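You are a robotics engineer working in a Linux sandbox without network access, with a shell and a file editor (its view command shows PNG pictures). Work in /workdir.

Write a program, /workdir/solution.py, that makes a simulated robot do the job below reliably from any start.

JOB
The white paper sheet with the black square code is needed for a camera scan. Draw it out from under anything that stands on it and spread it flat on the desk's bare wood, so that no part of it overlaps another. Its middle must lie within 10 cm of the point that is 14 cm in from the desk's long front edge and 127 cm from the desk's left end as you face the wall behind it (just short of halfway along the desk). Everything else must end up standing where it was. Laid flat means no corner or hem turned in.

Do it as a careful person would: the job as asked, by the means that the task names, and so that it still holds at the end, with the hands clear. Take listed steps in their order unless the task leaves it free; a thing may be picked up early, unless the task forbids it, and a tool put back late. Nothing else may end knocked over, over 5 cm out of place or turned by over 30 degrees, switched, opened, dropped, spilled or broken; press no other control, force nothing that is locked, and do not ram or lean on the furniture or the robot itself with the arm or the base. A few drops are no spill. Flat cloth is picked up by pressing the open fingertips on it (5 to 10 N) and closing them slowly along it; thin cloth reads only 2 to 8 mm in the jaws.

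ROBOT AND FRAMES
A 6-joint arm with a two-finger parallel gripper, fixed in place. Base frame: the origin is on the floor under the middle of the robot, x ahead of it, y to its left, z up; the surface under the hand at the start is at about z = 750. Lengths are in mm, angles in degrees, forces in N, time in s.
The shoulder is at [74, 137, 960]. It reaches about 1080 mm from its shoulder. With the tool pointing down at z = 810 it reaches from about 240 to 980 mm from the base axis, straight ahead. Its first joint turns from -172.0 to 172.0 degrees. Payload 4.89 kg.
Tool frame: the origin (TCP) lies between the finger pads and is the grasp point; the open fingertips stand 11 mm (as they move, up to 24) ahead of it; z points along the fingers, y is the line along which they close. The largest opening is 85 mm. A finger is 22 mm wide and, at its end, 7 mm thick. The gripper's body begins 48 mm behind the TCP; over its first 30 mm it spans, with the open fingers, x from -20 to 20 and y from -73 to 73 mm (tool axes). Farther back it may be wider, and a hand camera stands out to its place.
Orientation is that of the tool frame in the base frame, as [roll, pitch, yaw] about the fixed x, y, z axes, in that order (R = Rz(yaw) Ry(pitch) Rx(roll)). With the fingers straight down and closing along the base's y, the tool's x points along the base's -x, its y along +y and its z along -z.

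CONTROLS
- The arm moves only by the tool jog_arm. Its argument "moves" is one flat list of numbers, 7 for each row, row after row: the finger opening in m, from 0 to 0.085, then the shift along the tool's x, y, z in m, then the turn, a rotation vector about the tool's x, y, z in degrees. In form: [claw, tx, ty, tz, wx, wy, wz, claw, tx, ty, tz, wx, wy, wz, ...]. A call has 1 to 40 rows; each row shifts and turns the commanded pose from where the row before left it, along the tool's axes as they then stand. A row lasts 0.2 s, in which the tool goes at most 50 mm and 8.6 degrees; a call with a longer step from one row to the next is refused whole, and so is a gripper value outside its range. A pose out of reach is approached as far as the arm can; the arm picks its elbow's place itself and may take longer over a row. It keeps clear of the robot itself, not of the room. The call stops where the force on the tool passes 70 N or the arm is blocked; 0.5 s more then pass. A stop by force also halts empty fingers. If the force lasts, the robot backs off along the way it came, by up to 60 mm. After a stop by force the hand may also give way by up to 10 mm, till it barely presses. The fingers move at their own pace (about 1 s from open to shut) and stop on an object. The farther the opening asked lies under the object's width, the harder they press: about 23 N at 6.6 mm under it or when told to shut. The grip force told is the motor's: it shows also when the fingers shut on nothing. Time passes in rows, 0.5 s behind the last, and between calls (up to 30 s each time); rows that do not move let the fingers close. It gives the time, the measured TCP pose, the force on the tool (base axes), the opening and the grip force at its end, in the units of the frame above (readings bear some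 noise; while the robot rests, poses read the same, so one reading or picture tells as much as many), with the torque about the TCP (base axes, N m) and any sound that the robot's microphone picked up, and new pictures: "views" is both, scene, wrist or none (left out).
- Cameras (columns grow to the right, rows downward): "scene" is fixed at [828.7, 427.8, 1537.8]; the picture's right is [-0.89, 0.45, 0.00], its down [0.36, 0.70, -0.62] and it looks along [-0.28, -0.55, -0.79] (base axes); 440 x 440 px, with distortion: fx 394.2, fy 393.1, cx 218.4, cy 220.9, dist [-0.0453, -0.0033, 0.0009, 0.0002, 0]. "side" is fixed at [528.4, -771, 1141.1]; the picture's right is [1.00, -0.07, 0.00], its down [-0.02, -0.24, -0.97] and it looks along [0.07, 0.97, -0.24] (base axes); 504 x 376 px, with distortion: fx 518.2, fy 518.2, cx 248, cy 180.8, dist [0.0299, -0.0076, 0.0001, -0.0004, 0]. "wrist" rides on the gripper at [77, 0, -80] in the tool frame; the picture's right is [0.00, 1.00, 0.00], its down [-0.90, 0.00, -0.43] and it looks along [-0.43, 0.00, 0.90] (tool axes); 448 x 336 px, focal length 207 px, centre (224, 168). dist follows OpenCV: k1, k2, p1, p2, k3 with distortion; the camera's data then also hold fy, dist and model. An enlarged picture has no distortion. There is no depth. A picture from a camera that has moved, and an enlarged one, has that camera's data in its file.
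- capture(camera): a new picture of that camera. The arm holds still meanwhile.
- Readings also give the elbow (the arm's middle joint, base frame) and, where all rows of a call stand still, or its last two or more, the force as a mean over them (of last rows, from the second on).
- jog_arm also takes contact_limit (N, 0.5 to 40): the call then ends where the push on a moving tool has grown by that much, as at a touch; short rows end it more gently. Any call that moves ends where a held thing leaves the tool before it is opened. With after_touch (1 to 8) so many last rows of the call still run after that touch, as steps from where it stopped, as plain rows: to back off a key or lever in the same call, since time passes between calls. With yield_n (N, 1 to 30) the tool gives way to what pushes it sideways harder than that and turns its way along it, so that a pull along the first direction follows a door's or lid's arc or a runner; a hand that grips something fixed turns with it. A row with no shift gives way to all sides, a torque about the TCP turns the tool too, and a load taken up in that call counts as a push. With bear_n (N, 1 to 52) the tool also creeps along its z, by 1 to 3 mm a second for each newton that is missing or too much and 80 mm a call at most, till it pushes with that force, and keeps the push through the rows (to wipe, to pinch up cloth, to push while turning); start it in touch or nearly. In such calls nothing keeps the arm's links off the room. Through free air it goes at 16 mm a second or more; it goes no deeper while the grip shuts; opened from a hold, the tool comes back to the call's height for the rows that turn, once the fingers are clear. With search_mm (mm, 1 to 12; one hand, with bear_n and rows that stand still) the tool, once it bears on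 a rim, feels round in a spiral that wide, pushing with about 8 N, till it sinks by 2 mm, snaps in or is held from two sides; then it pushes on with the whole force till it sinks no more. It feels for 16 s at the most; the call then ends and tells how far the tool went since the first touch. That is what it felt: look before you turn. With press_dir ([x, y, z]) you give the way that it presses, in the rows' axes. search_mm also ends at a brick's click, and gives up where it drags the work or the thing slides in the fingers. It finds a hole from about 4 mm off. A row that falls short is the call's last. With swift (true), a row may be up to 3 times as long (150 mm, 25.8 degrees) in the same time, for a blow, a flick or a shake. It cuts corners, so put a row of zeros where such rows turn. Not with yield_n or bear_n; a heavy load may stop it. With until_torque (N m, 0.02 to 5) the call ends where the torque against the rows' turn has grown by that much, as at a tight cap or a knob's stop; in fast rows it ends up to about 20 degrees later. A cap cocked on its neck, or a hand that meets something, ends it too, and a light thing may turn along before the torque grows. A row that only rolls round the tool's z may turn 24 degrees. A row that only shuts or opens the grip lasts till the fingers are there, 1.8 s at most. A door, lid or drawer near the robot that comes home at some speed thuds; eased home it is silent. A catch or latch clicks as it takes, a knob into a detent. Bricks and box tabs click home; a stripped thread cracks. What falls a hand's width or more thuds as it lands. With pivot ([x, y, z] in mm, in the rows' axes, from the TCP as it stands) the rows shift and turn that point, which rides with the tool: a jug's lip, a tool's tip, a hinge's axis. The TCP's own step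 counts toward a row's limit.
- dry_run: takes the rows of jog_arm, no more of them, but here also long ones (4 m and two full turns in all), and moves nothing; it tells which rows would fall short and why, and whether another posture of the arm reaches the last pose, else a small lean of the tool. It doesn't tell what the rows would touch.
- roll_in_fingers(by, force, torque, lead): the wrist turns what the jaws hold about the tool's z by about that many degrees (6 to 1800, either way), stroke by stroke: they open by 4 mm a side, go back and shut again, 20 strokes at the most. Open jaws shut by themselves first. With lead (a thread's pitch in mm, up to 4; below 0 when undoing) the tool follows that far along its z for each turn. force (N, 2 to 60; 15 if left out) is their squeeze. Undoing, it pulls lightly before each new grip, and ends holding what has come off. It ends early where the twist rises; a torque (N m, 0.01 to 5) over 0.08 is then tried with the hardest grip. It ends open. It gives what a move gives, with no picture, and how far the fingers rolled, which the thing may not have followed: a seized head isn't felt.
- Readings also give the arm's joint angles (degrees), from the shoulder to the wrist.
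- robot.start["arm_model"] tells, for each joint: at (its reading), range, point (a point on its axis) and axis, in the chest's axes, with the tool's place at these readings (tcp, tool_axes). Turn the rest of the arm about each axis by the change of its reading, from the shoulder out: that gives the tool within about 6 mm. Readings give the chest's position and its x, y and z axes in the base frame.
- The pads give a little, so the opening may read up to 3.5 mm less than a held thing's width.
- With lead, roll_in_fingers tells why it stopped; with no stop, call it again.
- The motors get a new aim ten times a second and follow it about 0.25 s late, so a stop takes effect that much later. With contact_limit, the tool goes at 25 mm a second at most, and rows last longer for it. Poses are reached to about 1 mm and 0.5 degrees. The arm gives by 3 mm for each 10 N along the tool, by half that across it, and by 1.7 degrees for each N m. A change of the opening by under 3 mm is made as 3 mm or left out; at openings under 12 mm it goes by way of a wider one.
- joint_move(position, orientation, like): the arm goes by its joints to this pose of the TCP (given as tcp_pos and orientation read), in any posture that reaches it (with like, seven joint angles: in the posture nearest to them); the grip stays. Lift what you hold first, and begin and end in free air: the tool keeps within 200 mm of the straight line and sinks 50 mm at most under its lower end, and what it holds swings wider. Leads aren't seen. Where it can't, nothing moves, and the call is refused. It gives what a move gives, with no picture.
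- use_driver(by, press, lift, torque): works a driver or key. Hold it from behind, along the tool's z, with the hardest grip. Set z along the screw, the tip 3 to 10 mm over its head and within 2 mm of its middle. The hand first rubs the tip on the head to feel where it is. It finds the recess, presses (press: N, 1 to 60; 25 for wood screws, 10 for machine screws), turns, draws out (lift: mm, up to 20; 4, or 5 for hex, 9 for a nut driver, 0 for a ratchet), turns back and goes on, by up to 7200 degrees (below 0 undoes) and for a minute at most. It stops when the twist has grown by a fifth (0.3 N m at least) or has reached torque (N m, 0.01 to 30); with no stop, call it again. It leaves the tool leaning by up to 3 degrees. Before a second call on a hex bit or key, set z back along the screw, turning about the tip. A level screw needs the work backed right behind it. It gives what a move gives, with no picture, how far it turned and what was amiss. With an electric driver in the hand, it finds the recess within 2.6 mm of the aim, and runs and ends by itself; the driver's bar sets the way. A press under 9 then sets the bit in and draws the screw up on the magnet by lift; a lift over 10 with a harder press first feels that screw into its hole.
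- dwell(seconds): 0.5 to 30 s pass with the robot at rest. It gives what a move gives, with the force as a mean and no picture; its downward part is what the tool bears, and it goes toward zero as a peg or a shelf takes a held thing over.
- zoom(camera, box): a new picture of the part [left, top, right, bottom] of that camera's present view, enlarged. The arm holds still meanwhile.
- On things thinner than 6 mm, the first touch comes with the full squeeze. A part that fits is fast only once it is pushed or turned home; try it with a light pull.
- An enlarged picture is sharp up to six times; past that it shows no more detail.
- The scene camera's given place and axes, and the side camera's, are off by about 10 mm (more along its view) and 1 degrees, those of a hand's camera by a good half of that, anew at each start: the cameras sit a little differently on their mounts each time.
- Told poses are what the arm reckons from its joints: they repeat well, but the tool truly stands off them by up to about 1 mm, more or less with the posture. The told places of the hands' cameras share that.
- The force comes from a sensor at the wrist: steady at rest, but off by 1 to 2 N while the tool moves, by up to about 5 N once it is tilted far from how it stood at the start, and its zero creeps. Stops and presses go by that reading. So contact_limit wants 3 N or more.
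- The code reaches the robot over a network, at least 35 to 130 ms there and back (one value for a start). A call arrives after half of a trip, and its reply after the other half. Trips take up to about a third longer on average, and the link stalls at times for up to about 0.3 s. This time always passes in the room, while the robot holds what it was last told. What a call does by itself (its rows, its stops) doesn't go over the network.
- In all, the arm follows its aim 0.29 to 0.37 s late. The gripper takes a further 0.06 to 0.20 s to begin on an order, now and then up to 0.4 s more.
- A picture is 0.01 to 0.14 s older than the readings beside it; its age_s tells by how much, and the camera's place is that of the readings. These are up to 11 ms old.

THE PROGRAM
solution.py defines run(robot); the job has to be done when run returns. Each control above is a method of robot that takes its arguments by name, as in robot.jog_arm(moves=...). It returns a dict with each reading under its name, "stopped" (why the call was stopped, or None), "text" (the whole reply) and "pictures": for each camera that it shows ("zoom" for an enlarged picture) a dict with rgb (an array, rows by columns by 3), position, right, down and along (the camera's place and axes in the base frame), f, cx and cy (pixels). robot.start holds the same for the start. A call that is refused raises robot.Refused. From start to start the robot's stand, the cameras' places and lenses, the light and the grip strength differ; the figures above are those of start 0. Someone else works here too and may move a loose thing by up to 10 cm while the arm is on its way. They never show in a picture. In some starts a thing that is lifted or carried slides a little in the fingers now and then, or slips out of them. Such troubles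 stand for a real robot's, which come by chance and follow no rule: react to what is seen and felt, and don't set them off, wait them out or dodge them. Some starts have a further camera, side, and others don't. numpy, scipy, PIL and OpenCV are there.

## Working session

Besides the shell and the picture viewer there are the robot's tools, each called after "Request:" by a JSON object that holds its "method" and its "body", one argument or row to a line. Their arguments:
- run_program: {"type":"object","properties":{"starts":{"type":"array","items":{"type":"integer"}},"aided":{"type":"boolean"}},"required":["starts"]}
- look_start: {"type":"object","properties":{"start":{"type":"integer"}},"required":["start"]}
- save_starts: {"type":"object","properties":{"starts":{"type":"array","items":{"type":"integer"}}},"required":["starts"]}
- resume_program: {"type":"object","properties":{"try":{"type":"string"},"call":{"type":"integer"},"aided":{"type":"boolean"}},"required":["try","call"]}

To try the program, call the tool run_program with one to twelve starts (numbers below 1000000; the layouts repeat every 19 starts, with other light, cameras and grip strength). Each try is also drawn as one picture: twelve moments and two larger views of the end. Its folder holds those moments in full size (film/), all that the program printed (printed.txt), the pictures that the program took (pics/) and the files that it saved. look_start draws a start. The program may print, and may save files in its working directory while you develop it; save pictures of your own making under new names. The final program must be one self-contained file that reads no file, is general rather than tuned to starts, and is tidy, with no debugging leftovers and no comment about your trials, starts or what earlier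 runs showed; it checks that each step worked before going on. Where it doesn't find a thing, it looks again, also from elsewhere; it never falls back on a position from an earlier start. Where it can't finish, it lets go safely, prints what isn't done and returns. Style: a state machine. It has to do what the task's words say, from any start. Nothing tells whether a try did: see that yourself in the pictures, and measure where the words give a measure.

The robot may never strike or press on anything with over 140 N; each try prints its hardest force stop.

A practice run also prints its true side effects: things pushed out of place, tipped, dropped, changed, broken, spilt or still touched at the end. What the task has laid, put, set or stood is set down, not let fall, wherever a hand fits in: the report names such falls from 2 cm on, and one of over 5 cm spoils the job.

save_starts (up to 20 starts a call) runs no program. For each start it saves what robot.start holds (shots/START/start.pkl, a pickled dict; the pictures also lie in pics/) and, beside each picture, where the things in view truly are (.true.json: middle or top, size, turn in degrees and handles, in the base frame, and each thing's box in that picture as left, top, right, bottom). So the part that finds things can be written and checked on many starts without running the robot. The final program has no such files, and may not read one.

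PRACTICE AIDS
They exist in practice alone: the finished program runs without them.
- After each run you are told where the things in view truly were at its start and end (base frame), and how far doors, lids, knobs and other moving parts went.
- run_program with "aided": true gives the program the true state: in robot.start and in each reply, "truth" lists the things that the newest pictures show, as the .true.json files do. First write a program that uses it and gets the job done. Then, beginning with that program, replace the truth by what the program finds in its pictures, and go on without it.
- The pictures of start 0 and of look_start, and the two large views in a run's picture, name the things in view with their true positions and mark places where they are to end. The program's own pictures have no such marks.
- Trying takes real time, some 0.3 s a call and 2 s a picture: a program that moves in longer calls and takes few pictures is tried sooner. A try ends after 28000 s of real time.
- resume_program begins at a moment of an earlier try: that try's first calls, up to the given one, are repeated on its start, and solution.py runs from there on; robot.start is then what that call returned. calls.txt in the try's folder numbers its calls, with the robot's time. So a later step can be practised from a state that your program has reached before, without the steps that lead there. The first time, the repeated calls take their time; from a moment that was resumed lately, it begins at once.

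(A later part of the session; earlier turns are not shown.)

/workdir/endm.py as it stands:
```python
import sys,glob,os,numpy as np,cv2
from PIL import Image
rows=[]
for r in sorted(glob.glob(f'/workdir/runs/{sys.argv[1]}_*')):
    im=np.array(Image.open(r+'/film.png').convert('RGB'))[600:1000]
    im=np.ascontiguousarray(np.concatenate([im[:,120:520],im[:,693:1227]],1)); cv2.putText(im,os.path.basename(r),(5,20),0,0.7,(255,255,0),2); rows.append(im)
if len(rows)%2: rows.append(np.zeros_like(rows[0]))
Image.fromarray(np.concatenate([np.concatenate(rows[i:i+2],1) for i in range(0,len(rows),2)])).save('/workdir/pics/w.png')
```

Request:
{"method": "run_program", "body": {
  "starts": [96331,97386,98442,99497,201003,302017,403029,504044,605058,706071]
}}

```text
start 96331: the program ran to its end; ended at 523 s after 311 calls; force stops 0; side effects: none; picture: runs/098_start96331/film.png
truly, at the start (base frame, mm): marker sheet middle [917.0, -37.0, 753.0], its own corners [[877.0, 140.0, 753.0], [763.0, -134.0, 753.0], [957.0, -215.0, 753.0], [1071.0, 59.0, 754.0]], 100% lying open; desk front strip top [600.0, -420.0, 750.0], turned -90.0 degrees; propeller nut middle [659.0, 297.0, 907.0], turned -90.0 degrees; aisle side heavy motor middle [659.0, 297.0, 860.0], turned to -0.0 degrees (shut 0.0, open 360.0); usb stick middle [844.0, 194.0, 758.0], turned -4.0 degrees
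truly, at the end (base frame, mm): marker sheet middle [616.0, -133.0, 750.0], its own corners [[510.0, 15.0, 750.0], [511.0, -282.0, 750.0], [721.0, -281.0, 750.0], [720.0, 16.0, 750.0]], 100% lying open; desk front strip top [600.0, -420.0, 750.0], turned -90.0 degrees; lock nut middle [855.0, -208.0, 877.0], turned -89.0 degrees; aisle side propeller middle [849.0, -192.0, 870.0], turned -89.0 degrees; aisle side small motor middle [855.0, -208.0, 857.0], turned to -0.0 degrees (shut 0.0, open 360.0); phone middle [931.0, -68.0, 828.0], turned -93.0 degrees; inner whip aerial middle [967.0, 33.0, 874.0], turned to -0.3 degrees (shut 0.0, open 75.0); receiver power button middle [945.0, 12.0, 825.0], slid to -0.0 (shut 0.0, open 1.0); receiver search button middle [941.0, 12.0, 811.0], slid to -0.0 (shut 0.0, open 1.0); receiver band button middle [937.0, 12.0, 798.0], slid to -0.0 (shut 0.0, open 1.0); receiver channel button middle [933.0, 12.0, 784.0], slid to -0.0 (shut 0.0, open 1.0); propeller nut middle [1034.0, -36.0, 911.0], turned -90.0 degrees; outer whip aerial middle [966.0, 110.0, 877.0], turned to -0.3 degrees (shut 0.0, open 75.0); receiver record button middle [928.0, 12.0, 770.0], slid to -0.0 (shut 0.0, open 1.0); phone stand middle [965.0, -70.0, 784.0], turned to 43.8 degrees (shut 0.0, open 44.0); cream flight battery middle [982.0, -191.0, 881.0], turned -89.0 degrees
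truly, parts that move: aisle side heavy motor turns from 0 (shut) to 360 (open) degrees: -0 at the start, -0 to -0 on the way, 0 at the end; aisle side small motor turns from 0 (shut) to 360 (open) degrees: 0 at the start, 0 to 0 on the way, -0 at the end; battery strap turns from 0 (shut) to 150 (open) degrees: -0 at the start, -0 to -0 on the way, -0 at the end; phone stand turns from 0 (shut) to 44 (open) degrees: 44 at the start, 43.8 to 44 on the way, 43.8 at the end; inner whip aerial turns from 0 (shut) to 75 (open) degrees: -0 at the start, -0.3 to -0 on the way, -0.3 at the end; receiver power button slides from 0 (shut) to 1 (open) mm: -0 at the start, -0 to -0 on the way, -0 at the end; receiver search button slides from 0 (shut) to 1 (open) mm: -0 at the start, -0 to -0 on the way, -0 at the end; receiver band button slides from 0 (shut) to 1 (open) mm: -0 at the start, -0 to -0 on the way, -0 at the end
The phone has touched something; taking a new hold.
Done: the sheet lies flat in its place and the other things are back where they were.

start 97386: the program ran to its end; ended at 514 s after 297 calls; force stops 0; side effects: none; picture: runs/098_start97386/film.png
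truly, at the start (base frame, mm): marker sheet middle [917.0, 13.0, 753.0], its own corners [[877.0, 190.0, 753.0], [763.0, -84.0, 753.0], [957.0, -165.0, 753.0], [1071.0, 110.0, 754.0]], 100% lying open; desk front strip top [600.0, -370.0, 750.0], turned -90.0 degrees; propeller nut middle [659.0, 347.0, 907.0], turned -90.0 degrees; aisle side heavy motor middle [659.0, 347.0, 860.0], turned to -0.0 degrees (shut 0.0, open 360.0); lock nut middle [857.0, -156.0, 877.0], turned -90.0 degrees; aisle side propeller middle [851.0, -140.0, 870.0], turned -90.0 degrees; aisle side small motor middle [857.0, -156.0, 857.0], turned to 0.0 degrees (shut 0.0, open 360.0); phone middle [930.0, -26.0, 828.0], turned -93.0 degrees; inner whip aerial middle [962.0, 81.0, 875.0], turned to -0.0 degrees (shut 0.0, open 75.0); receiver power button middle [940.0, 60.0, 825.0], slid to -0.0 (shut 0.0, open 1.0); receiver search button middle [936.0, 60.0, 811.0], slid to -0.0 (shut 0.0, open 1.0); receiver band button middle [931.0, 60.0, 798.0], slid to -0.0 (shut 0.0, open 1.0)
truly, at the end (base frame, mm): marker sheet middle [613.0, -81.0, 750.0], its own corners [[508.0, 68.0, 750.0], [507.0, -229.0, 750.0], [717.0, -230.0, 750.0], [718.0, 67.0, 750.0]], 100% lying open; desk front strip top [600.0, -370.0, 750.0], turned -90.0 degrees; lock nut middle [856.0, -156.0, 877.0], turned -90.0 degrees; aisle side propeller middle [850.0, -140.0, 870.0], turned -90.0 degrees; aisle side small motor middle [856.0, -156.0, 857.0], turned to 0.0 degrees (shut 0.0, open 360.0); phone middle [938.0, -17.0, 828.0], turned -92.0 degrees; inner whip aerial middle [964.0, 86.0, 874.0], turned to -0.3 degrees (shut 0.0, open 75.0); receiver power button middle [941.0, 66.0, 825.0], slid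 to -0.0 (shut 0.0, open 1.0); receiver search button middle [937.0, 66.0, 811.0], slid to -0.0 (shut 0.0, open 1.0); receiver band button middle [933.0, 66.0, 798.0], slid to -0.0 (shut 0.0, open 1.0); receiver channel button middle [929.0, 66.0, 784.0], slid to -0.0 (shut 0.0, open 1.0); propeller nut middle [1034.0, 14.0, 911.0], turned -90.0 degrees; outer whip aerial middle [967.0, 162.0, 877.0], turned to -0.3 degrees (shut 0.0, open 75.0); receiver record button middle [925.0, 67.0, 770.0], slid to -0.0 (shut 0.0, open 1.0); cream flight battery middle [984.0, -140.0, 881.0], turned -90.0 degrees; phone stand middle [973.0, -18.0, 784.0], turned to 43.7 degrees (shut 0.0, open 44.0)
truly, parts that move: aisle side heavy motor turns from 0 (shut) to 360 (open) degrees: -0 at the start, -0 to -0 on the way, -0 at the end; aisle side small motor turns from 0 (shut) to 360 (open) degrees: 0 at the start, 0 to 0 on the way, 0 at the end; inner whip aerial turns from 0 (shut) to 75 (open) degrees: -0 at the start, -0.3 to -0 on the way, -0.3 at the end; receiver power button slides from 0 (shut) to 1 (open) mm: -0 at the start, -0 to -0 on the way, -0 at the end; receiver search button slides from 0 (shut) to 1 (open) mm: -0 at the start, -0 to -0 on the way, -0 at the end; receiver band button slides from 0 (shut) to 1 (open) mm: -0 at the start, -0 to -0 on the way, -0 at the end; battery strap turns from 0 (shut) to 150 (open) degrees: -0 at the start, -0 to -0 on the way, -0 at the end; receiver channel button slides from 0 (shut) to 1 (open) mm: -0 at the start, -0 to -0 on the way, -0 at the end
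The phone has slipped; taking a new hold.
The phone has slipped; taking a new hold.
Done: the sheet lies flat in its place and the other things are back where they were.

start 98442: the program ran to its end; ended at 474 s after 277 calls; force stops 0; side effects: none; picture: runs/098_start98442/film.png
truly, at the start (base frame, mm): marker sheet middle [917.0, 63.0, 753.0], its own corners [[877.0, 240.0, 753.0], [763.0, -34.0, 753.0], [957.0, -115.0, 753.0], [1071.0, 160.0, 754.0]], 100% lying open; desk front strip top [600.0, -320.0, 750.0], turned -90.0 degrees; aisle side heavy motor middle [659.0, 397.0, 860.0], turned to -0.0 degrees (shut 0.0, open 360.0)
truly, at the end (base frame, mm): marker sheet middle [615.0, -33.0, 750.0], its own corners [[511.0, 115.0, 750.0], [510.0, -182.0, 750.0], [720.0, -182.0, 750.0], [721.0, 115.0, 750.0]], 100% lying open; desk front strip top [600.0, -320.0, 750.0], turned -90.0 degrees; lock nut middle [856.0, -106.0, 877.0], turned -90.0 degrees; aisle side propeller middle [850.0, -90.0, 870.0], turned -90.0 degrees; aisle side small motor middle [856.0, -106.0, 857.0], turned to 0.0 degrees (shut 0.0, open 360.0); phone middle [941.0, 33.0, 828.0], turned -93.0 degrees; inner whip aerial middle [964.0, 137.0, 874.0], turned to -0.3 degrees (shut 0.0, open 75.0); receiver power button middle [941.0, 117.0, 825.0], slid to -0.0 (shut 0.0, open 1.0); receiver search button middle [937.0, 117.0, 811.0], slid to -0.0 (shut 0.0, open 1.0); receiver band button middle [933.0, 117.0, 798.0], slid to -0.0 (shut 0.0, open 1.0); receiver channel button middle [929.0, 117.0, 784.0], slid to -0.0 (shut 0.0, open 1.0); propeller nut middle [1034.0, 64.0, 911.0], turned -90.0 degrees; receiver record button middle [925.0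, 117.0, 770.0], slid to -0.0 (shut 0.0, open 1.0); outer whip aerial middle [967.0, 213.0, 877.0], turned to -0.3 degrees (shut 0.0, open 75.0); cream flight battery middle [983.0, -90.0, 881.0], turned -90.0 degrees; inner heavy motor middle [1034.0, 64.0, 864.0], turned to 0.0 degrees (shut 0.0, open 360.0)
truly, parts that move: aisle side heavy motor turns from 0 (shut) to 360 (open) degrees: -0 at the start, -0 to -0 on the way, 0 at the end; aisle side small motor turns from 0 (shut) to 360 (open) degrees: 0 at the start, 0 to 0 on the way, 0 at the end; battery strap turns from 0 (shut) to 150 (open) degrees: -0 at the start, -0 to -0 on the way, -0 at the end; outer small motor turns from 0 (shut) to 360 (open) degrees: -0 at the start, -0 to -0 on the way, 0 at the end; phone stand turns from 0 (shut) to 44 (open) degrees: 44 at the start, 43.6 to 44 on the way, 43.6 at the end; inner whip aerial turns from 0 (shut) to 75 (open) degrees: -0 at the start, -0.3 to -0 on the way, -0.3 at the end; receiver power button slides from 0 (shut) to 1 (open) mm: -0 at the start, -0 to -0 on the way, -0 at the end; receiver search button slides from 0 (shut) to 1 (open) mm: -0 at the start, -0 to -0 on the way, -0 at the end
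Done: the sheet lies flat in its place and the other things are back where they were.

start 99497: the program ran to its end; ended at 502 s after 300 calls; force stops 0; side effects: none; picture: runs/098_start99497/film.png
truly, at the start (base frame, mm): marker sheet middle [917.0, -37.0, 753.0], its own corners [[877.0, 140.0, 753.0], [763.0, -134.0, 753.0], [957.0, -215.0, 753.0], [1071.0, 59.0, 754.0]], 100% lying open; desk front strip top [600.0, -420.0, 750.0], turned -90.0 degrees
truly, at the end (base frame, mm): marker sheet middle [614.0, -127.0, 750.0], its own corners [[506.0, 19.0, 750.0], [512.0, -277.0, 750.0], [722.0, -274.0, 750.0], [716.0, 23.0, 750.0]], 100% lying open; desk front strip top [600.0, -420.0, 750.0], turned -90.0 degrees; lock nut middle [856.0, -206.0, 877.0], turned -90.0 degrees; aisle side propeller middle [850.0, -190.0, 870.0], turned -90.0 degrees; aisle side small motor middle [856.0, -206.0, 857.0], turned to 0.0 degrees (shut 0.0, open 360.0); phone middle [937.0, -68.0, 828.0], turned -93.0 degrees; inner whip aerial middle [971.0, 26.0, 874.0], turned to -0.2 degrees (shut 0.0, open 75.0); receiver power button middle [950.0, 5.0, 825.0], slid to -0.0 (shut 0.0, open 1.0); receiver search button middle [946.0, 5.0, 811.0], slid to -0.0 (shut 0.0, open 1.0); receiver band button middle [941.0, 5.0, 798.0], slid to -0.0 (shut 0.0, open 1.0); propeller nut middle [1034.0, -36.0, 911.0], turned -90.0 degrees; receiver channel button middle [937.0, 5.0, 784.0], slid to -0.0 (shut 0.0, open 1.0); outer whip aerial middle [968.0, 103.0, 877.0], turned to -0.2 degrees (shut 0.0, open 75.0); receiver record button middle [933.0, 4.0, 770.0], slid to -0.0 (shut 0.0, open 1.0); cream flight battery middle [984.0, -191.0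, 881.0], turned -90.0 degrees; phone stand middle [971.0, -69.0, 784.0], turned to 43.6 degrees (shut 0.0, open 44.0)
truly, parts that move: aisle side small motor turns from 0 (shut) to 360 (open) degrees: 0 at the start, 0 to 0 on the way, 0 at the end; battery strap turns from 0 (shut) to 150 (open) degrees: -0 at the start, -0 to -0 on the way, -0 at the end; outer small motor turns from 0 (shut) to 360 (open) degrees: -0 at the start, -0 to -0 on the way, -0 at the end; phone stand turns from 0 (shut) to 44 (open) degrees: 44 at the start, 43.6 to 44 on the way, 43.6 at the end; inner whip aerial turns from 0 (shut) to 75 (open) degrees: -0 at the start, -0.2 to -0 on the way, -0.2 at the end; receiver power button slides from 0 (shut) to 1 (open) mm: -0 at the start, -0 to -0 on the way, -0 at the end; receiver search button slides from 0 (shut) to 1 (open) mm: -0 at the start, -0 to -0 on the way, -0 at the end; receiver band button slides from 0 (shut) to 1 (open) mm: -0 at the start, -0 to -0 on the way, -0 at the end
The phone has slipped; taking a new hold.
Done: the sheet lies flat in its place and the other things are back where they were.

start 201003: the program ran to its end; ended at 497 s after 281 calls; force stops 0; side effects: none; picture: runs/098_start201003/film.png
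truly, at the start (base frame, mm): marker sheet middle [917.0, 13.0, 753.0], its own corners [[877.0, 190.0, 753.0], [763.0, -84.0, 753.0], [957.0, -165.0, 753.0], [1071.0, 110.0, 754.0]], 100% lying open; desk front strip top [600.0, -370.0, 750.0], turned -90.0 degrees; propeller nut middle [659.0, 347.0, 907.0], turned -90.0 degrees; aisle side heavy motor middle [659.0, 347.0, 860.0], turned to -0.0 degrees (shut 0.0, open 360.0); lock nut middle [857.0, -156.0, 877.0], turned -90.0 degrees; aisle side propeller middle [851.0, -140.0, 870.0], turned -90.0 degrees; aisle side small motor middle [857.0, -156.0, 857.0], turned to 0.0 degrees (shut 0.0, open 360.0); usb stick middle [844.0, 245.0, 758.0], turned -4.0 degrees; inner whip aerial middle [962.0, 81.0, 875.0], turned to -0.0 degrees (shut 0.0, open 75.0); phone middle [930.0, -26.0, 828.0], turned -93.0 degrees; outer whip aerial middle [961.0, 158.0, 877.0], turned to -0.0 degrees (shut 0.0, open 75.0)
truly, at the end (base frame, mm): marker sheet middle [607.0, -78.0, 750.0], its own corners [[498.0, 67.0, 750.0], [506.0, -230.0, 750.0], [716.0, -224.0, 750.0], [708.0, 73.0, 750.0]], 100% lying open; desk front strip top [600.0, -370.0, 750.0], turned -90.0 degrees; lock nut middle [856.0, -156.0, 877.0], turned -90.0 degrees; aisle side propeller middle [850.0, -140.0, 870.0], turned -90.0 degrees; aisle side small motor middle [856.0, -156.0, 857.0], turned to -0.0 degrees (shut 0.0, open 360.0); phone middle [942.0, -16.0, 828.0], turned -94.0 degrees; inner whip aerial middle [972.0, 87.0, 874.0], turned to -0.3 degrees (shut 0.0, open 75.0); receiver power button middle [951.0, 65.0, 825.0], slid to -0.0 (shut 0.0, open 1.0); receiver search button middle [946.0, 65.0, 811.0], slid to -0.0 (shut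 0.0, open 1.0); receiver band button middle [942.0, 65.0, 798.0], slid to -0.0 (shut 0.0, open 1.0); propeller nut middle [1034.0, 14.0, 911.0], turned -90.0 degrees; receiver channel button middle [938.0, 65.0, 784.0], slid to -0.0 (shut 0.0, open 1.0); outer whip aerial middle [967.0, 163.0, 877.0], turned to -0.3 degrees (shut 0.0, open 75.0); receiver record button middle [934.0, 64.0, 770.0], slid to -0.0 (shut 0.0, open 1.0); cream flight battery middle [983.0, -140.0, 881.0], turned -90.0 degrees; inner heavy motor middle [1034.0, 14.0, 864.0], turned to -0.0 degrees (shut 0.0, open 360.0)
truly, parts that move: aisle side heavy motor turns from 0 (shut) to 360 (open) degrees: -0 at the start, -0 to -0 on the way, -0 at the end; aisle side small motor turns from 0 (shut) to 360 (open) degrees: 0 at the start, 0 to 0 on the way, -0 at the end; inner whip aerial turns from 0 (shut) to 75 (open) degrees: -0 at the start, -0.3 to -0 on the way, -0.3 at the end; outer whip aerial turns from 0 (shut) to 75 (open) degrees: -0 at the start, -0.3 to -0 on the way, -0.3 at the end; battery strap turns from 0 (shut) to 150 (open) degrees: -0 at the start, -0 to -0 on the way, -0 at the end; phone stand turns from 0 (shut) to 44 (open) degrees: 44 at the start, 43.6 to 44 on the way, 43.8 at the end; receiver power button slides from 0 (shut) to 1 (open) mm: -0 at the start, -0 to -0 on the way, -0 at the end; receiver search button slides from 0 (shut) to 1 (open) mm: -0 at the start, -0 to -0 on the way, -0 at the end
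Done: the sheet lies flat in its place and the other things are back where they were.

start 302017: the program ran to its end; ended at 573 s after 336 calls; force stops 0; side effects: none; picture: runs/098_start302017/film.png
truly, at the start (base frame, mm): marker sheet middle [917.0, 63.0, 753.0], its own corners [[877.0, 240.0, 753.0], [763.0, -34.0, 753.0], [957.0, -115.0, 753.0], [1071.0, 159.0, 754.0]], 100% lying open; desk front strip top [600.0, -320.0, 750.0], turned -90.0 degrees; propeller nut middle [659.0, 397.0, 907.0], turned -90.0 degrees; aisle side heavy motor middle [659.0, 397.0, 860.0], turned to -0.0 degrees (shut 0.0, open 360.0)
truly, at the end (base frame, mm): marker sheet middle [615.0, -30.0, 750.0], its own corners [[510.0, 118.0, 750.0], [510.0, -179.0, 750.0], [720.0, -179.0, 750.0], [720.0, 118.0, 750.0]], 100% lying open; desk front strip top [600.0, -320.0, 750.0], turned -90.0 degrees; lock nut middle [855.0, -107.0, 877.0], turned -90.0 degrees; aisle side propeller middle [849.0, -91.0, 870.0], turned -90.0 degrees; aisle side small motor middle [855.0, -107.0, 857.0], turned to 0.0 degrees (shut 0.0, open 360.0); phone middle [936.0, 33.0, 828.0], turned -93.0 degrees; inner whip aerial middle [968.0, 132.0, 874.0], turned to -0.2 degrees (shut 0.0, open 75.0); receiver power button middle [946.0, 111.0, 825.0], slid to -0.0 (shut 0.0, open 1.0); receiver search button middle [942.0, 111.0, 811.0], slid to -0.0 (shut 0.0, open 1.0); receiver band button middle [938.0, 111.0, 798.0], slid to -0.0 (shut 0.0, open 1.0); propeller nut middle [1034.0, 64.0, 911.0], turned -90.0 degrees; receiver channel button middle [934.0, 111.0, 784.0], slid to -0.0 (shut 0.0, open 1.0); outer whip aerial middle [967.0, 208.0, 877.0],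 turned to -0.3 degrees (shut 0.0, open 75.0); receiver record button middle [930.0, 111.0, 770.0], slid to -0.0 (shut 0.0, open 1.0); cream flight battery middle [983.0, -91.0, 881.0], turned -90.0 degrees; phone stand middle [971.0, 31.0, 784.0], turned to 44.0 degrees (shut 0.0, open 44.0)
truly, parts that move: aisle side heavy motor turns from 0 (shut) to 360 (open) degrees: -0 at the start, -0 to -0 on the way, -0 at the end; aisle side small motor turns from 0 (shut) to 360 (open) degrees: 0 at the start, 0 to 0 on the way, 0 at the end; battery strap turns from 0 (shut) to 150 (open) degrees: -0 at the start, -0 to -0 on the way, -0 at the end; phone stand turns from 0 (shut) to 44 (open) degrees: 44 at the start, 43.8 to 44 on the way, 44 at the end; inner whip aerial turns from 0 (shut) to 75 (open) degrees: -0 at the start, -0.2 to -0 on the way, -0.2 at the end; outer small motor turns from 0 (shut) to 360 (open) degrees: -0 at the start, -0 to -0 on the way, -0 at the end; receiver power button slides from 0 (shut) to 1 (open) mm: -0 at the start, -0 to -0 on the way, -0 at the end; receiver search button slides from 0 (shut) to 1 (open) mm: -0 at the start, -0 to -0 on the way, -0 at the end
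The phone has slipped; taking a new hold.
The phone has touched something; taking a new hold.
The phone has slipped; taking a new hold.
Done: the sheet lies flat in its place and the other things are back where they were.

start 403029: the program ran to its end; ended at 476 s after 267 calls; force stops 0; side effects: none; picture: runs/098_start403029/film.png
truly, at the start (base frame, mm): marker sheet middle [917.0, -37.0, 753.0], its own corners [[877.0, 140.0, 753.0], [763.0, -134.0, 753.0], [957.0, -215.0, 753.0], [1071.0, 59.0, 754.0]], 100% lying open; desk front strip top [600.0, -420.0, 750.0], turned -90.0 degrees; lock nut middle [857.0, -206.0, 877.0], turned -90.0 degrees; aisle side propeller middle [851.0, -190.0, 870.0], turned -90.0 degrees; aisle side small motor middle [857.0, -206.0, 857.0], turned to 0.0 degrees (shut 0.0, open 360.0)
truly, at the end (base frame, mm): marker sheet middle [605.0, -128.0, 750.0], its own corners [[498.0, 19.0, 750.0], [503.0, -278.0, 750.0], [713.0, -274.0, 750.0], [708.0, 23.0, 750.0]], 100% lying open; desk front strip top [600.0, -420.0, 750.0], turned -90.0 degrees; lock nut middle [856.0, -206.0, 877.0], turned -90.0 degrees; aisle side propeller middle [850.0, -190.0, 870.0], turned -90.0 degrees; aisle side small motor middle [856.0, -206.0, 857.0], turned to 0.0 degrees (shut 0.0, open 360.0); phone middle [938.0, -66.0, 829.0], turned -93.0 degrees; inner whip aerial middle [962.0, 34.0, 874.0], turned to -0.3 degrees (shut 0.0, open 75.0); receiver power button middle [938.0, 14.0, 825.0], slid to -0.0 (shut 0.0, open 1.0); receiver search button middle [934.0, 14.0, 811.0], slid to -0.0 (shut 0.0, open 1.0); receiver band button middle [930.0, 15.0, 798.0], slid to -0.0 (shut 0.0, open 1.0);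 receiver channel button middle [926.0, 15.0, 784.0], slid to -0.0 (shut 0.0, open 1.0); propeller nut middle [1034.0, -36.0, 911.0], turned -90.0 degrees; outer whip aerial middle [965.0, 110.0, 877.0], turned to -0.3 degrees (shut 0.0, open 75.0); receiver record button middle [922.0, 15.0, 770.0], slid to -0.0 (shut 0.0, open 1.0); cream flight battery middle [983.0, -191.0, 881.0], turned -90.0 degrees; phone stand middle [974.0, -68.0, 785.0], turned to 43.8 degrees (shut 0.0, open 44.0)
truly, parts that move: aisle side small motor turns from 0 (shut) to 360 (open) degrees: 0 at the start, 0 to 0 on the way, 0 at the end; battery strap turns from 0 (shut) to 150 (open) degrees: -0 at the start, -0 to -0 on the way, -0 at the end; outer small motor turns from 0 (shut) to 360 (open) degrees: -0 at the start, -0 to -0 on the way, 0 at the end; phone stand turns from 0 (shut) to 44 (open) degrees: 44 at the start, 43.6 to 44 on the way, 43.8 at the end; inner whip aerial turns from 0 (shut) to 75 (open) degrees: -0 at the start, -0.3 to -0 on the way, -0.3 at the end; receiver power button slides from 0 (shut) to 1 (open) mm: -0 at the start, -0 to -0 on the way, -0 at the end; receiver search button slides from 0 (shut) to 1 (open) mm: -0 at the start, -0 to -0 on the way, -0 at the end; receiver band button slides from 0 (shut) to 1 (open) mm: -0 at the start, -0 to -0 on the way, -0 at the end
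Done: the sheet lies flat in its place and the other things are back where they were.

start 504044: the program ran to its end; ended at 522 s after 301 calls; force stops 0; side effects: none; picture: runs/098_start504044/film.png
truly, at the start (base frame, mm): marker sheet middle [917.0, 63.0, 753.0], its own corners [[877.0, 240.0, 753.0], [763.0, -34.0, 753.0], [957.0, -115.0, 753.0], [1071.0, 160.0, 754.0]], 100% lying open; desk front strip top [600.0, -320.0, 750.0], turned -90.0 degrees; lock nut middle [857.0, -106.0, 877.0], turned -90.0 degrees; aisle side propeller middle [851.0, -90.0, 870.0], turned -90.0 degrees; aisle side small motor middle [857.0, -106.0, 857.0], turned to 0.0 degrees (shut 0.0, open 360.0); phone middle [930.0, 24.0, 828.0], turned -93.0 degrees; lock nut middle [959.0, -282.0, 877.0], turned -90.0 degrees; outer propeller middle [948.0, -293.0, 870.0], turned -90.0 degrees; outer small motor middle [959.0, -282.0, 857.0], turned to -0.0 degrees (shut 0.0, open 360.0); cream flight battery middle [984.0, -90.0, 881.0], turned -90.0 degrees; battery strap middle [1009.0, -133.0, 901.0], turned to -0.0 degrees (shut 0.0, open 150.0); long-legged drone middle [1015.0, -132.0, 828.0], turned -90.0 degrees; inner whip aerial middle [962.0, 131.0, 875.0], turned to -0.0 degrees (shut 0.0, open 75.0)
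truly, at the end (base frame, mm): marker sheet middle [614.0, -29.0, 750.0], its own corners [[508.0, 119.0, 750.0], [510.0, -178.0, 750.0], [720.0, -177.0, 750.0], [718.0, 120.0, 750.0]], 100% lying open; desk front strip top [600.0, -320.0, 750.0], turned -90.0 degrees; lock nut middle [856.0, -106.0, 877.0], turned -90.0 degrees; aisle side propeller middle [850.0, -90.0, 870.0], turned -90.0 degrees; aisle side small motor middle [856.0, -106.0, 857.0], turned to 0.0 degrees (shut 0.0, open 360.0); phone middle [935.0, 32.0, 828.0], turned -93.0 degrees; inner whip aerial middle [969.0, 131.0, 874.0], turned to -0.3 degrees (shut 0.0, open 75.0); receiver power button middle [947.0, 110.0, 825.0], slid to -0.0 (shut 0.0, open 1.0); receiver search button middle [943.0, 110.0, 811.0], slid to -0.0 (shut 0.0, open 1.0); receiver band button middle [938.0, 110.0, 798.0], slid to -0.0 (shut 0.0, open 1.0); receiver channel button middle [934.0, 110.0, 784.0], slid to -0.0 (shut 0.0, open 1.0); propeller nut middle [1034.0, 64.0, 911.0], turned -90.0 degrees; outer whip aerial middle [968.0, 207.0, 877.0], turned to -0.3 degrees (shut 0.0, open 75.0); receiver record button middle [930.0, 110.0, 770.0], slid to -0.0 (shut 0.0, open 1.0); cream flight battery middle [984.0, -90.0, 881.0], turned -90.0 degrees; battery strap middle [1008.0, -133.0, 901.0], turned to -0.0 degrees (shut 0.0, open 150.0)
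truly, parts that move: aisle side small motor turns from 0 (shut) to 360 (open) degrees: 0 at the start, 0 to 0 on the way, 0 at the end; outer small motor turns from 0 (shut) to 360 (open) degrees: -0 at the start, -0 to -0 on the way, 0 at the end; battery strap turns from 0 (shut) to 150 (open) degrees: -0 at the start, -0 to -0 on the way, -0 at the end; inner whip aerial turns from 0 (shut) to 75 (open) degrees: -0 at the start, -0.3 to -0 on the way, -0.3 at the end; receiver power button slides from 0 (shut) to 1 (open) mm: -0 at the start, -0 to -0 on the way, -0 at the end; receiver search button slides from 0 (shut) to 1 (open) mm: -0 at the start, -0 to -0 on the way, -0 at the end; receiver band button slides from 0 (shut) to 1 (open) mm: -0 at the start, -0 to -0 on the way, -0 at the end; receiver channel button slides from 0 (shut) to 1 (open) mm: -0 at the start, -0 to -0 on the way, -0 at the end
The phone has slipped; taking a new hold.
Done: the sheet lies flat in its place and the other things are back where they were.

start 605058: the program ran to its end; ended at 521 s after 306 calls; force stops 0; side effects: none; picture: runs/098_start605058/film.png
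truly, at the start (base frame, mm): marker sheet middle [917.0, 63.0, 753.0], its own corners [[877.0, 240.0, 753.0], [763.0, -34.0, 753.0], [957.0, -115.0, 753.0], [1071.0, 160.0, 754.0]], 100% lying open; desk front strip top [600.0, -320.0, 750.0], turned -90.0 degrees; propeller nut middle [659.0, 397.0, 907.0], turned -90.0 degrees; aisle side heavy motor middle [659.0, 397.0, 860.0], turned to -0.0 degrees (shut 0.0, open 360.0); usb stick middle [844.0, 295.0, 758.0], turned -4.0 degrees
truly, at the end (base frame, mm): marker sheet middle [615.0, -34.0, 750.0], its own corners [[509.0, 114.0, 752.0], [510.0, -183.0, 750.0], [720.0, -182.0, 750.0], [719.0, 115.0, 750.0]], 100% lying open; desk front strip top [600.0, -320.0, 750.0], turned -90.0 degrees; lock nut middle [856.0, -106.0, 877.0], turned -90.0 degrees; aisle side propeller middle [850.0, -90.0, 870.0], turned -90.0 degrees; aisle side small motor middle [856.0, -106.0, 857.0], turned to -0.0 degrees (shut 0.0, open 360.0); phone middle [937.0, 34.0, 828.0], turned -92.0 degrees; inner whip aerial middle [967.0, 134.0, 874.0], turned to -0.3 degrees (shut 0.0, open 75.0); receiver power button middle [945.0, 113.0, 825.0], slid to -0.0 (shut 0.0, open 1.0); receiver search button middle [941.0, 113.0, 811.0], slid to -0.0 (shut 0.0, open 1.0); receiver band button middle [937.0, 113.0, 798.0], slid to -0.0 (shut 0.0, open 1.0); receiver channel button middle [933.0, 113.0, 784.0], slid to -0.0 (shut 0.0, open 1.0); propeller nut middle [1034.0, 64.0, 911.0], turned -90.0 degrees; outer whip aerial middle [967.0, 210.0, 877.0], turned to -0.3 degrees (shut 0.0, open 75.0); receiver record button middle [929.0, 113.0, 770.0], slid to -0.0 (shut 0.0, open 1.0); phone stand middle [972.0, 33.0, 784.0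], turned to 43.6 degrees (shut 0.0, open 44.0); cream flight battery middle [984.0, -90.0, 881.0], turned -90.0 degrees
truly, parts that move: aisle side heavy motor turns from 0 (shut) to 360 (open) degrees: -0 at the start, -0 to -0 on the way, -0 at the end; aisle side small motor turns from 0 (shut) to 360 (open) degrees: 0 at the start, 0 to 0 on the way, -0 at the end; battery strap turns from 0 (shut) to 150 (open) degrees: -0 at the start, -0 to -0 on the way, -0 at the end; outer small motor turns from 0 (shut) to 360 (open) degrees: -0 at the start, -0 to -0 on the way, 0 at the end; phone stand turns from 0 (shut) to 44 (open) degrees: 44 at the start, 43.4 to 44 on the way, 43.6 at the end; inner whip aerial turns from 0 (shut) to 75 (open) degrees: -0 at the start, -0.3 to -0 on the way, -0.3 at the end; receiver power button slides from 0 (shut) to 1 (open) mm: -0 at the start, -0 to -0 on the way, -0 at the end; receiver search button slides from 0 (shut) to 1 (open) mm: -0 at the start, -0 to -0 on the way, -0 at the end
The phone has slipped; taking a new hold.
Done: the sheet lies flat in its place and the other things are back where they were.

start 706071: the program ran to its end; ended at 487 s after 287 calls; force stops 0; side effects: none; picture: runs/098_start706071/film.png
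truly, at the start (base frame, mm): marker sheet middle [917.0, 63.0, 753.0], its own corners [[877.0, 240.0, 753.0], [763.0, -34.0, 753.0], [957.0, -115.0, 753.0], [1071.0, 160.0, 754.0]], 100% lying open; desk front strip top [600.0, -320.0, 750.0], turned -90.0 degrees; lock nut middle [857.0, -106.0, 877.0], turned -90.0 degrees; aisle side propeller middle [851.0, -90.0, 870.0], turned -90.0 degrees; aisle side small motor middle [857.0, -106.0, 857.0], turned to 0.0 degrees (shut 0.0, open 360.0); flight pack middle [760.0, -532.0, 768.0], turned -97.0 degrees; lock nut middle [959.0, -282.0, 877.0], turned -90.0 degrees; outer propeller middle [948.0, -293.0, 870.0], turned -90.0 degrees; outer small motor middle [959.0, -282.0, 857.0], turned to -0.0 degrees (shut 0.0, open 360.0)
truly, at the end (base frame, mm): marker sheet middle [613.0, -26.0, 750.0], its own corners [[510.0, 124.0, 750.0], [506.0, -173.0, 750.0], [716.0, -176.0, 750.0], [720.0, 121.0, 750.0]], 100% lying open; desk front strip top [600.0, -320.0, 750.0], turned -90.0 degrees; lock nut middle [856.0, -106.0, 877.0], turned -90.0 degrees; aisle side propeller middle [850.0, -90.0, 870.0], turned -90.0 degrees; aisle side small motor middle [856.0, -106.0, 857.0], turned to 0.0 degrees (shut 0.0, open 360.0); phone middle [936.0, 32.0, 829.0], turned -93.0 degrees; inner whip aerial middle [968.0, 131.0, 874.0], turned to -0.3 degrees (shut 0.0, open 75.0); receiver power button middle [946.0, 111.0, 825.0], slid to -0.0 (shut 0.0, open 1.0); receiver search button middle [942.0, 111.0, 811.0], slid to -0.0 (shut 0.0, open 1.0); receiver band button middle [937.0, 110.0, 798.0], slid to -0.0 (shut 0.0, open 1.0); receiver channel button middle [933.0, 110.0, 784.0], slid to -0.0 (shut 0.0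, open 1.0); propeller nut middle [1034.0, 64.0, 911.0], turned -90.0 degrees; outer whip aerial middle [967.0, 208.0, 877.0], turned to -0.3 degrees (shut 0.0, open 75.0); receiver record button middle [929.0, 110.0, 770.0], slid to -0.0 (shut 0.0, open 1.0); phone stand middle [972.0, 31.0, 785.0], turned to 43.8 degrees (shut 0.0, open 44.0); cream flight battery middle [984.0, -90.0, 881.0], turned -90.0 degrees
truly, parts that move: aisle side small motor turns from 0 (shut) to 360 (open) degrees: 0 at the start, 0 to 0 on the way, 0 at the end; outer small motor turns from 0 (shut) to 360 (open) degrees: -0 at the start, -0 to -0 on the way, 0 at the end; battery strap turns from 0 (shut) to 150 (open) degrees: -0 at the start, -0 to -0 on the way, -0 at the end; receiver power button slides from 0 (shut) to 1 (open) mm: -0 at the start, -0 to -0 on the way, -0 at the end; receiver search button slides from 0 (shut) to 1 (open) mm: -0 at the start, -0 to -0 on the way, -0 at the end; receiver band button slides from 0 (shut) to 1 (open) mm: -0 at the start, -0 to -0 on the way, -0 at the end; receiver channel button slides from 0 (shut) to 1 (open) mm: -0 at the start, -0 to -0 on the way, -0 at the end; inner whip aerial turns from 0 (shut) to 75 (open) degrees: -0 at the start, -0.3 to -0 on the way, -0.3 at the end
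Done: the sheet lies flat in its place and the other things are back where they were.
```

```bash
cd /workdir && python endm.py 098 && python -c "
from PIL import Image; print(Image.open('pics/w.png').size)
import numpy as np
ends={96331:(616,-133,-125),97386:(613,-81,-75),98442:(615,-33,-25),99497:(614,-127,-125),201003:(607,-78,-75),302017:(615,-30,-25),403029:(605,-128,-125),504044:(614,-29,-25),605058:(615,-34,-25),706071:(613,-26,-25)}
print({k:round(float(np.hypot(x-600,y-g))) for k,(x,y,g) in ends.items()})"; for r in runs/098_*; do echo $r $(grep -c slipped $r/printed.txt) $(grep -c touched $r/printed.txt); done; grep -n -i -E "open\(|pickle|truth|start [0-9]|trial run|debug|TODO|import " solution.py
```

```text
(1868, 2000)
{96331: 18, 97386: 14, 98442: 17, 99497: 14, 201003: 8, 302017: 16, 403029: 6, 504044: 15, 605058: 17, 706071: 13}
runs/098_start201003 0 0
runs/098_start302017 2 1
runs/098_start403029 0 0
runs/098_start504044 1 0
runs/098_start605058 1 0
runs/098_start706071 0 0
runs/098_start96331 0 1
runs/098_start97386 2 0
runs/098_start98442 0 0
runs/098_start99497 1 0
8:from collections import Counter
9:from enum import Enum
11:import cv2
12:import numpy as np
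13:from scipy.interpolate import CubicHermiteSpline
14:from scipy.optimize import least_squares
15:from scipy.spatial.transform import Rotation
314:    def lies_open(self, view, pose, wood, z):
1116:        if not SHEET.lies_open(view, sheet, self.wood, self.wood_z):
```

View /workdir/pics/w.png

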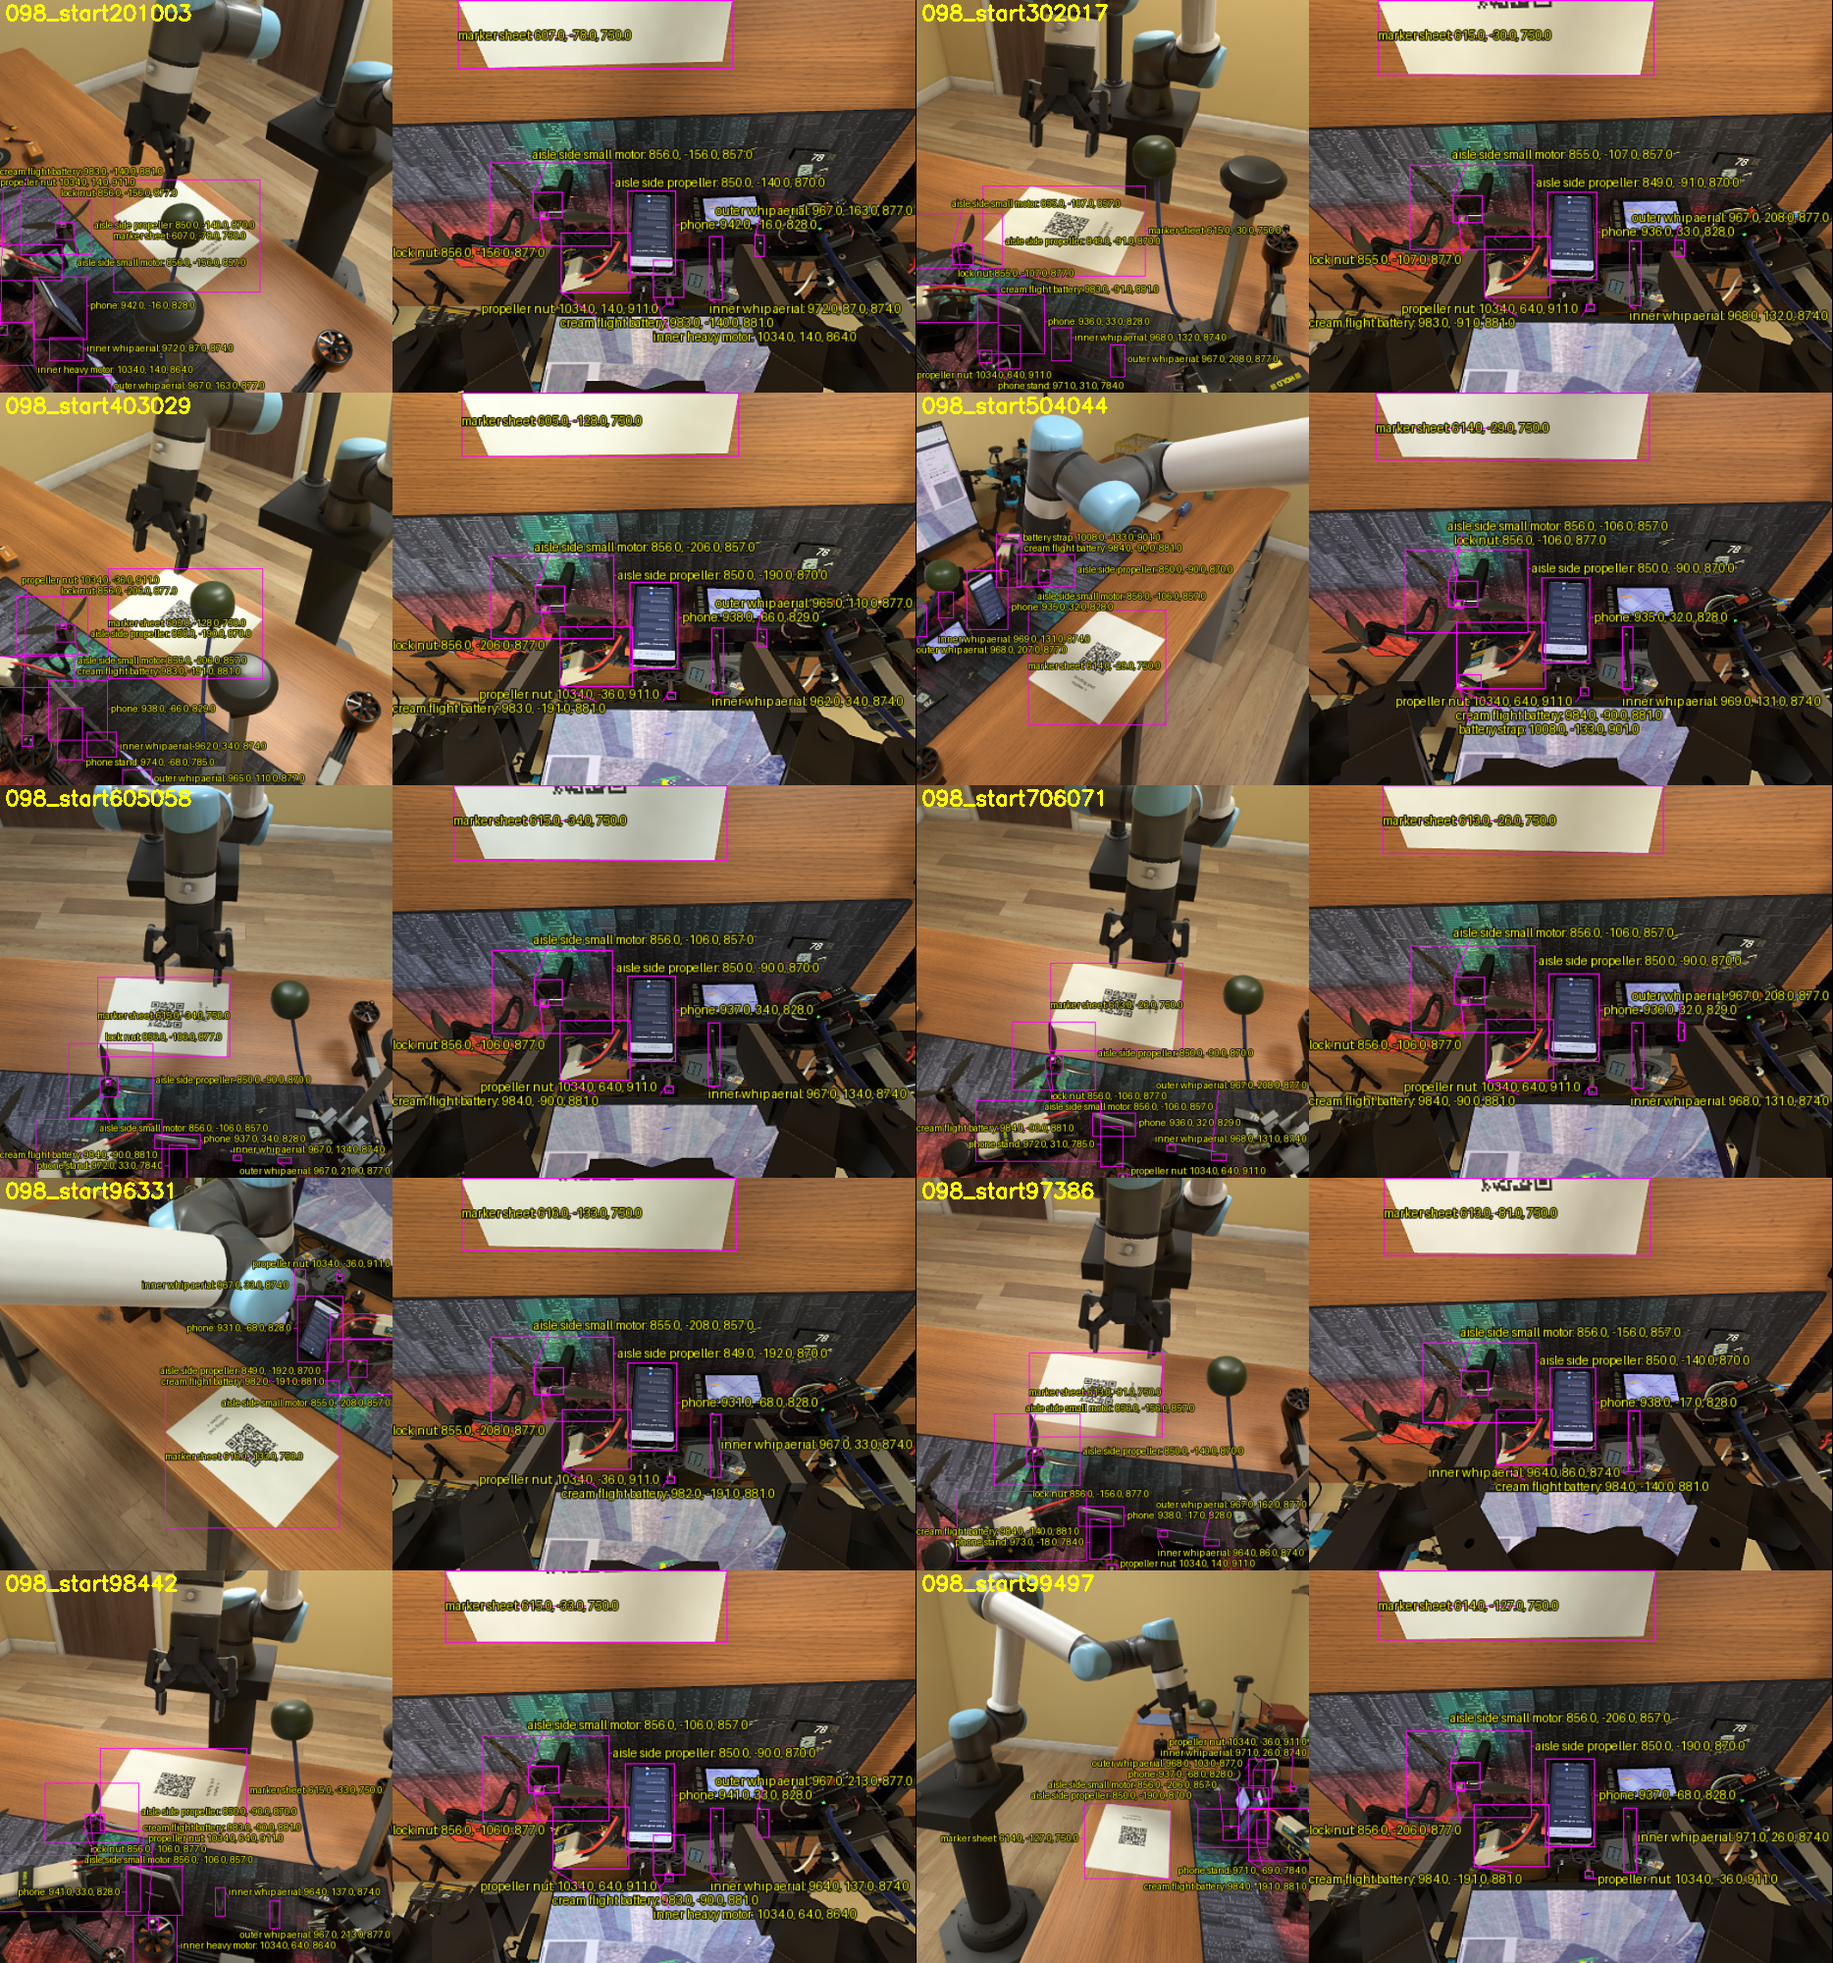

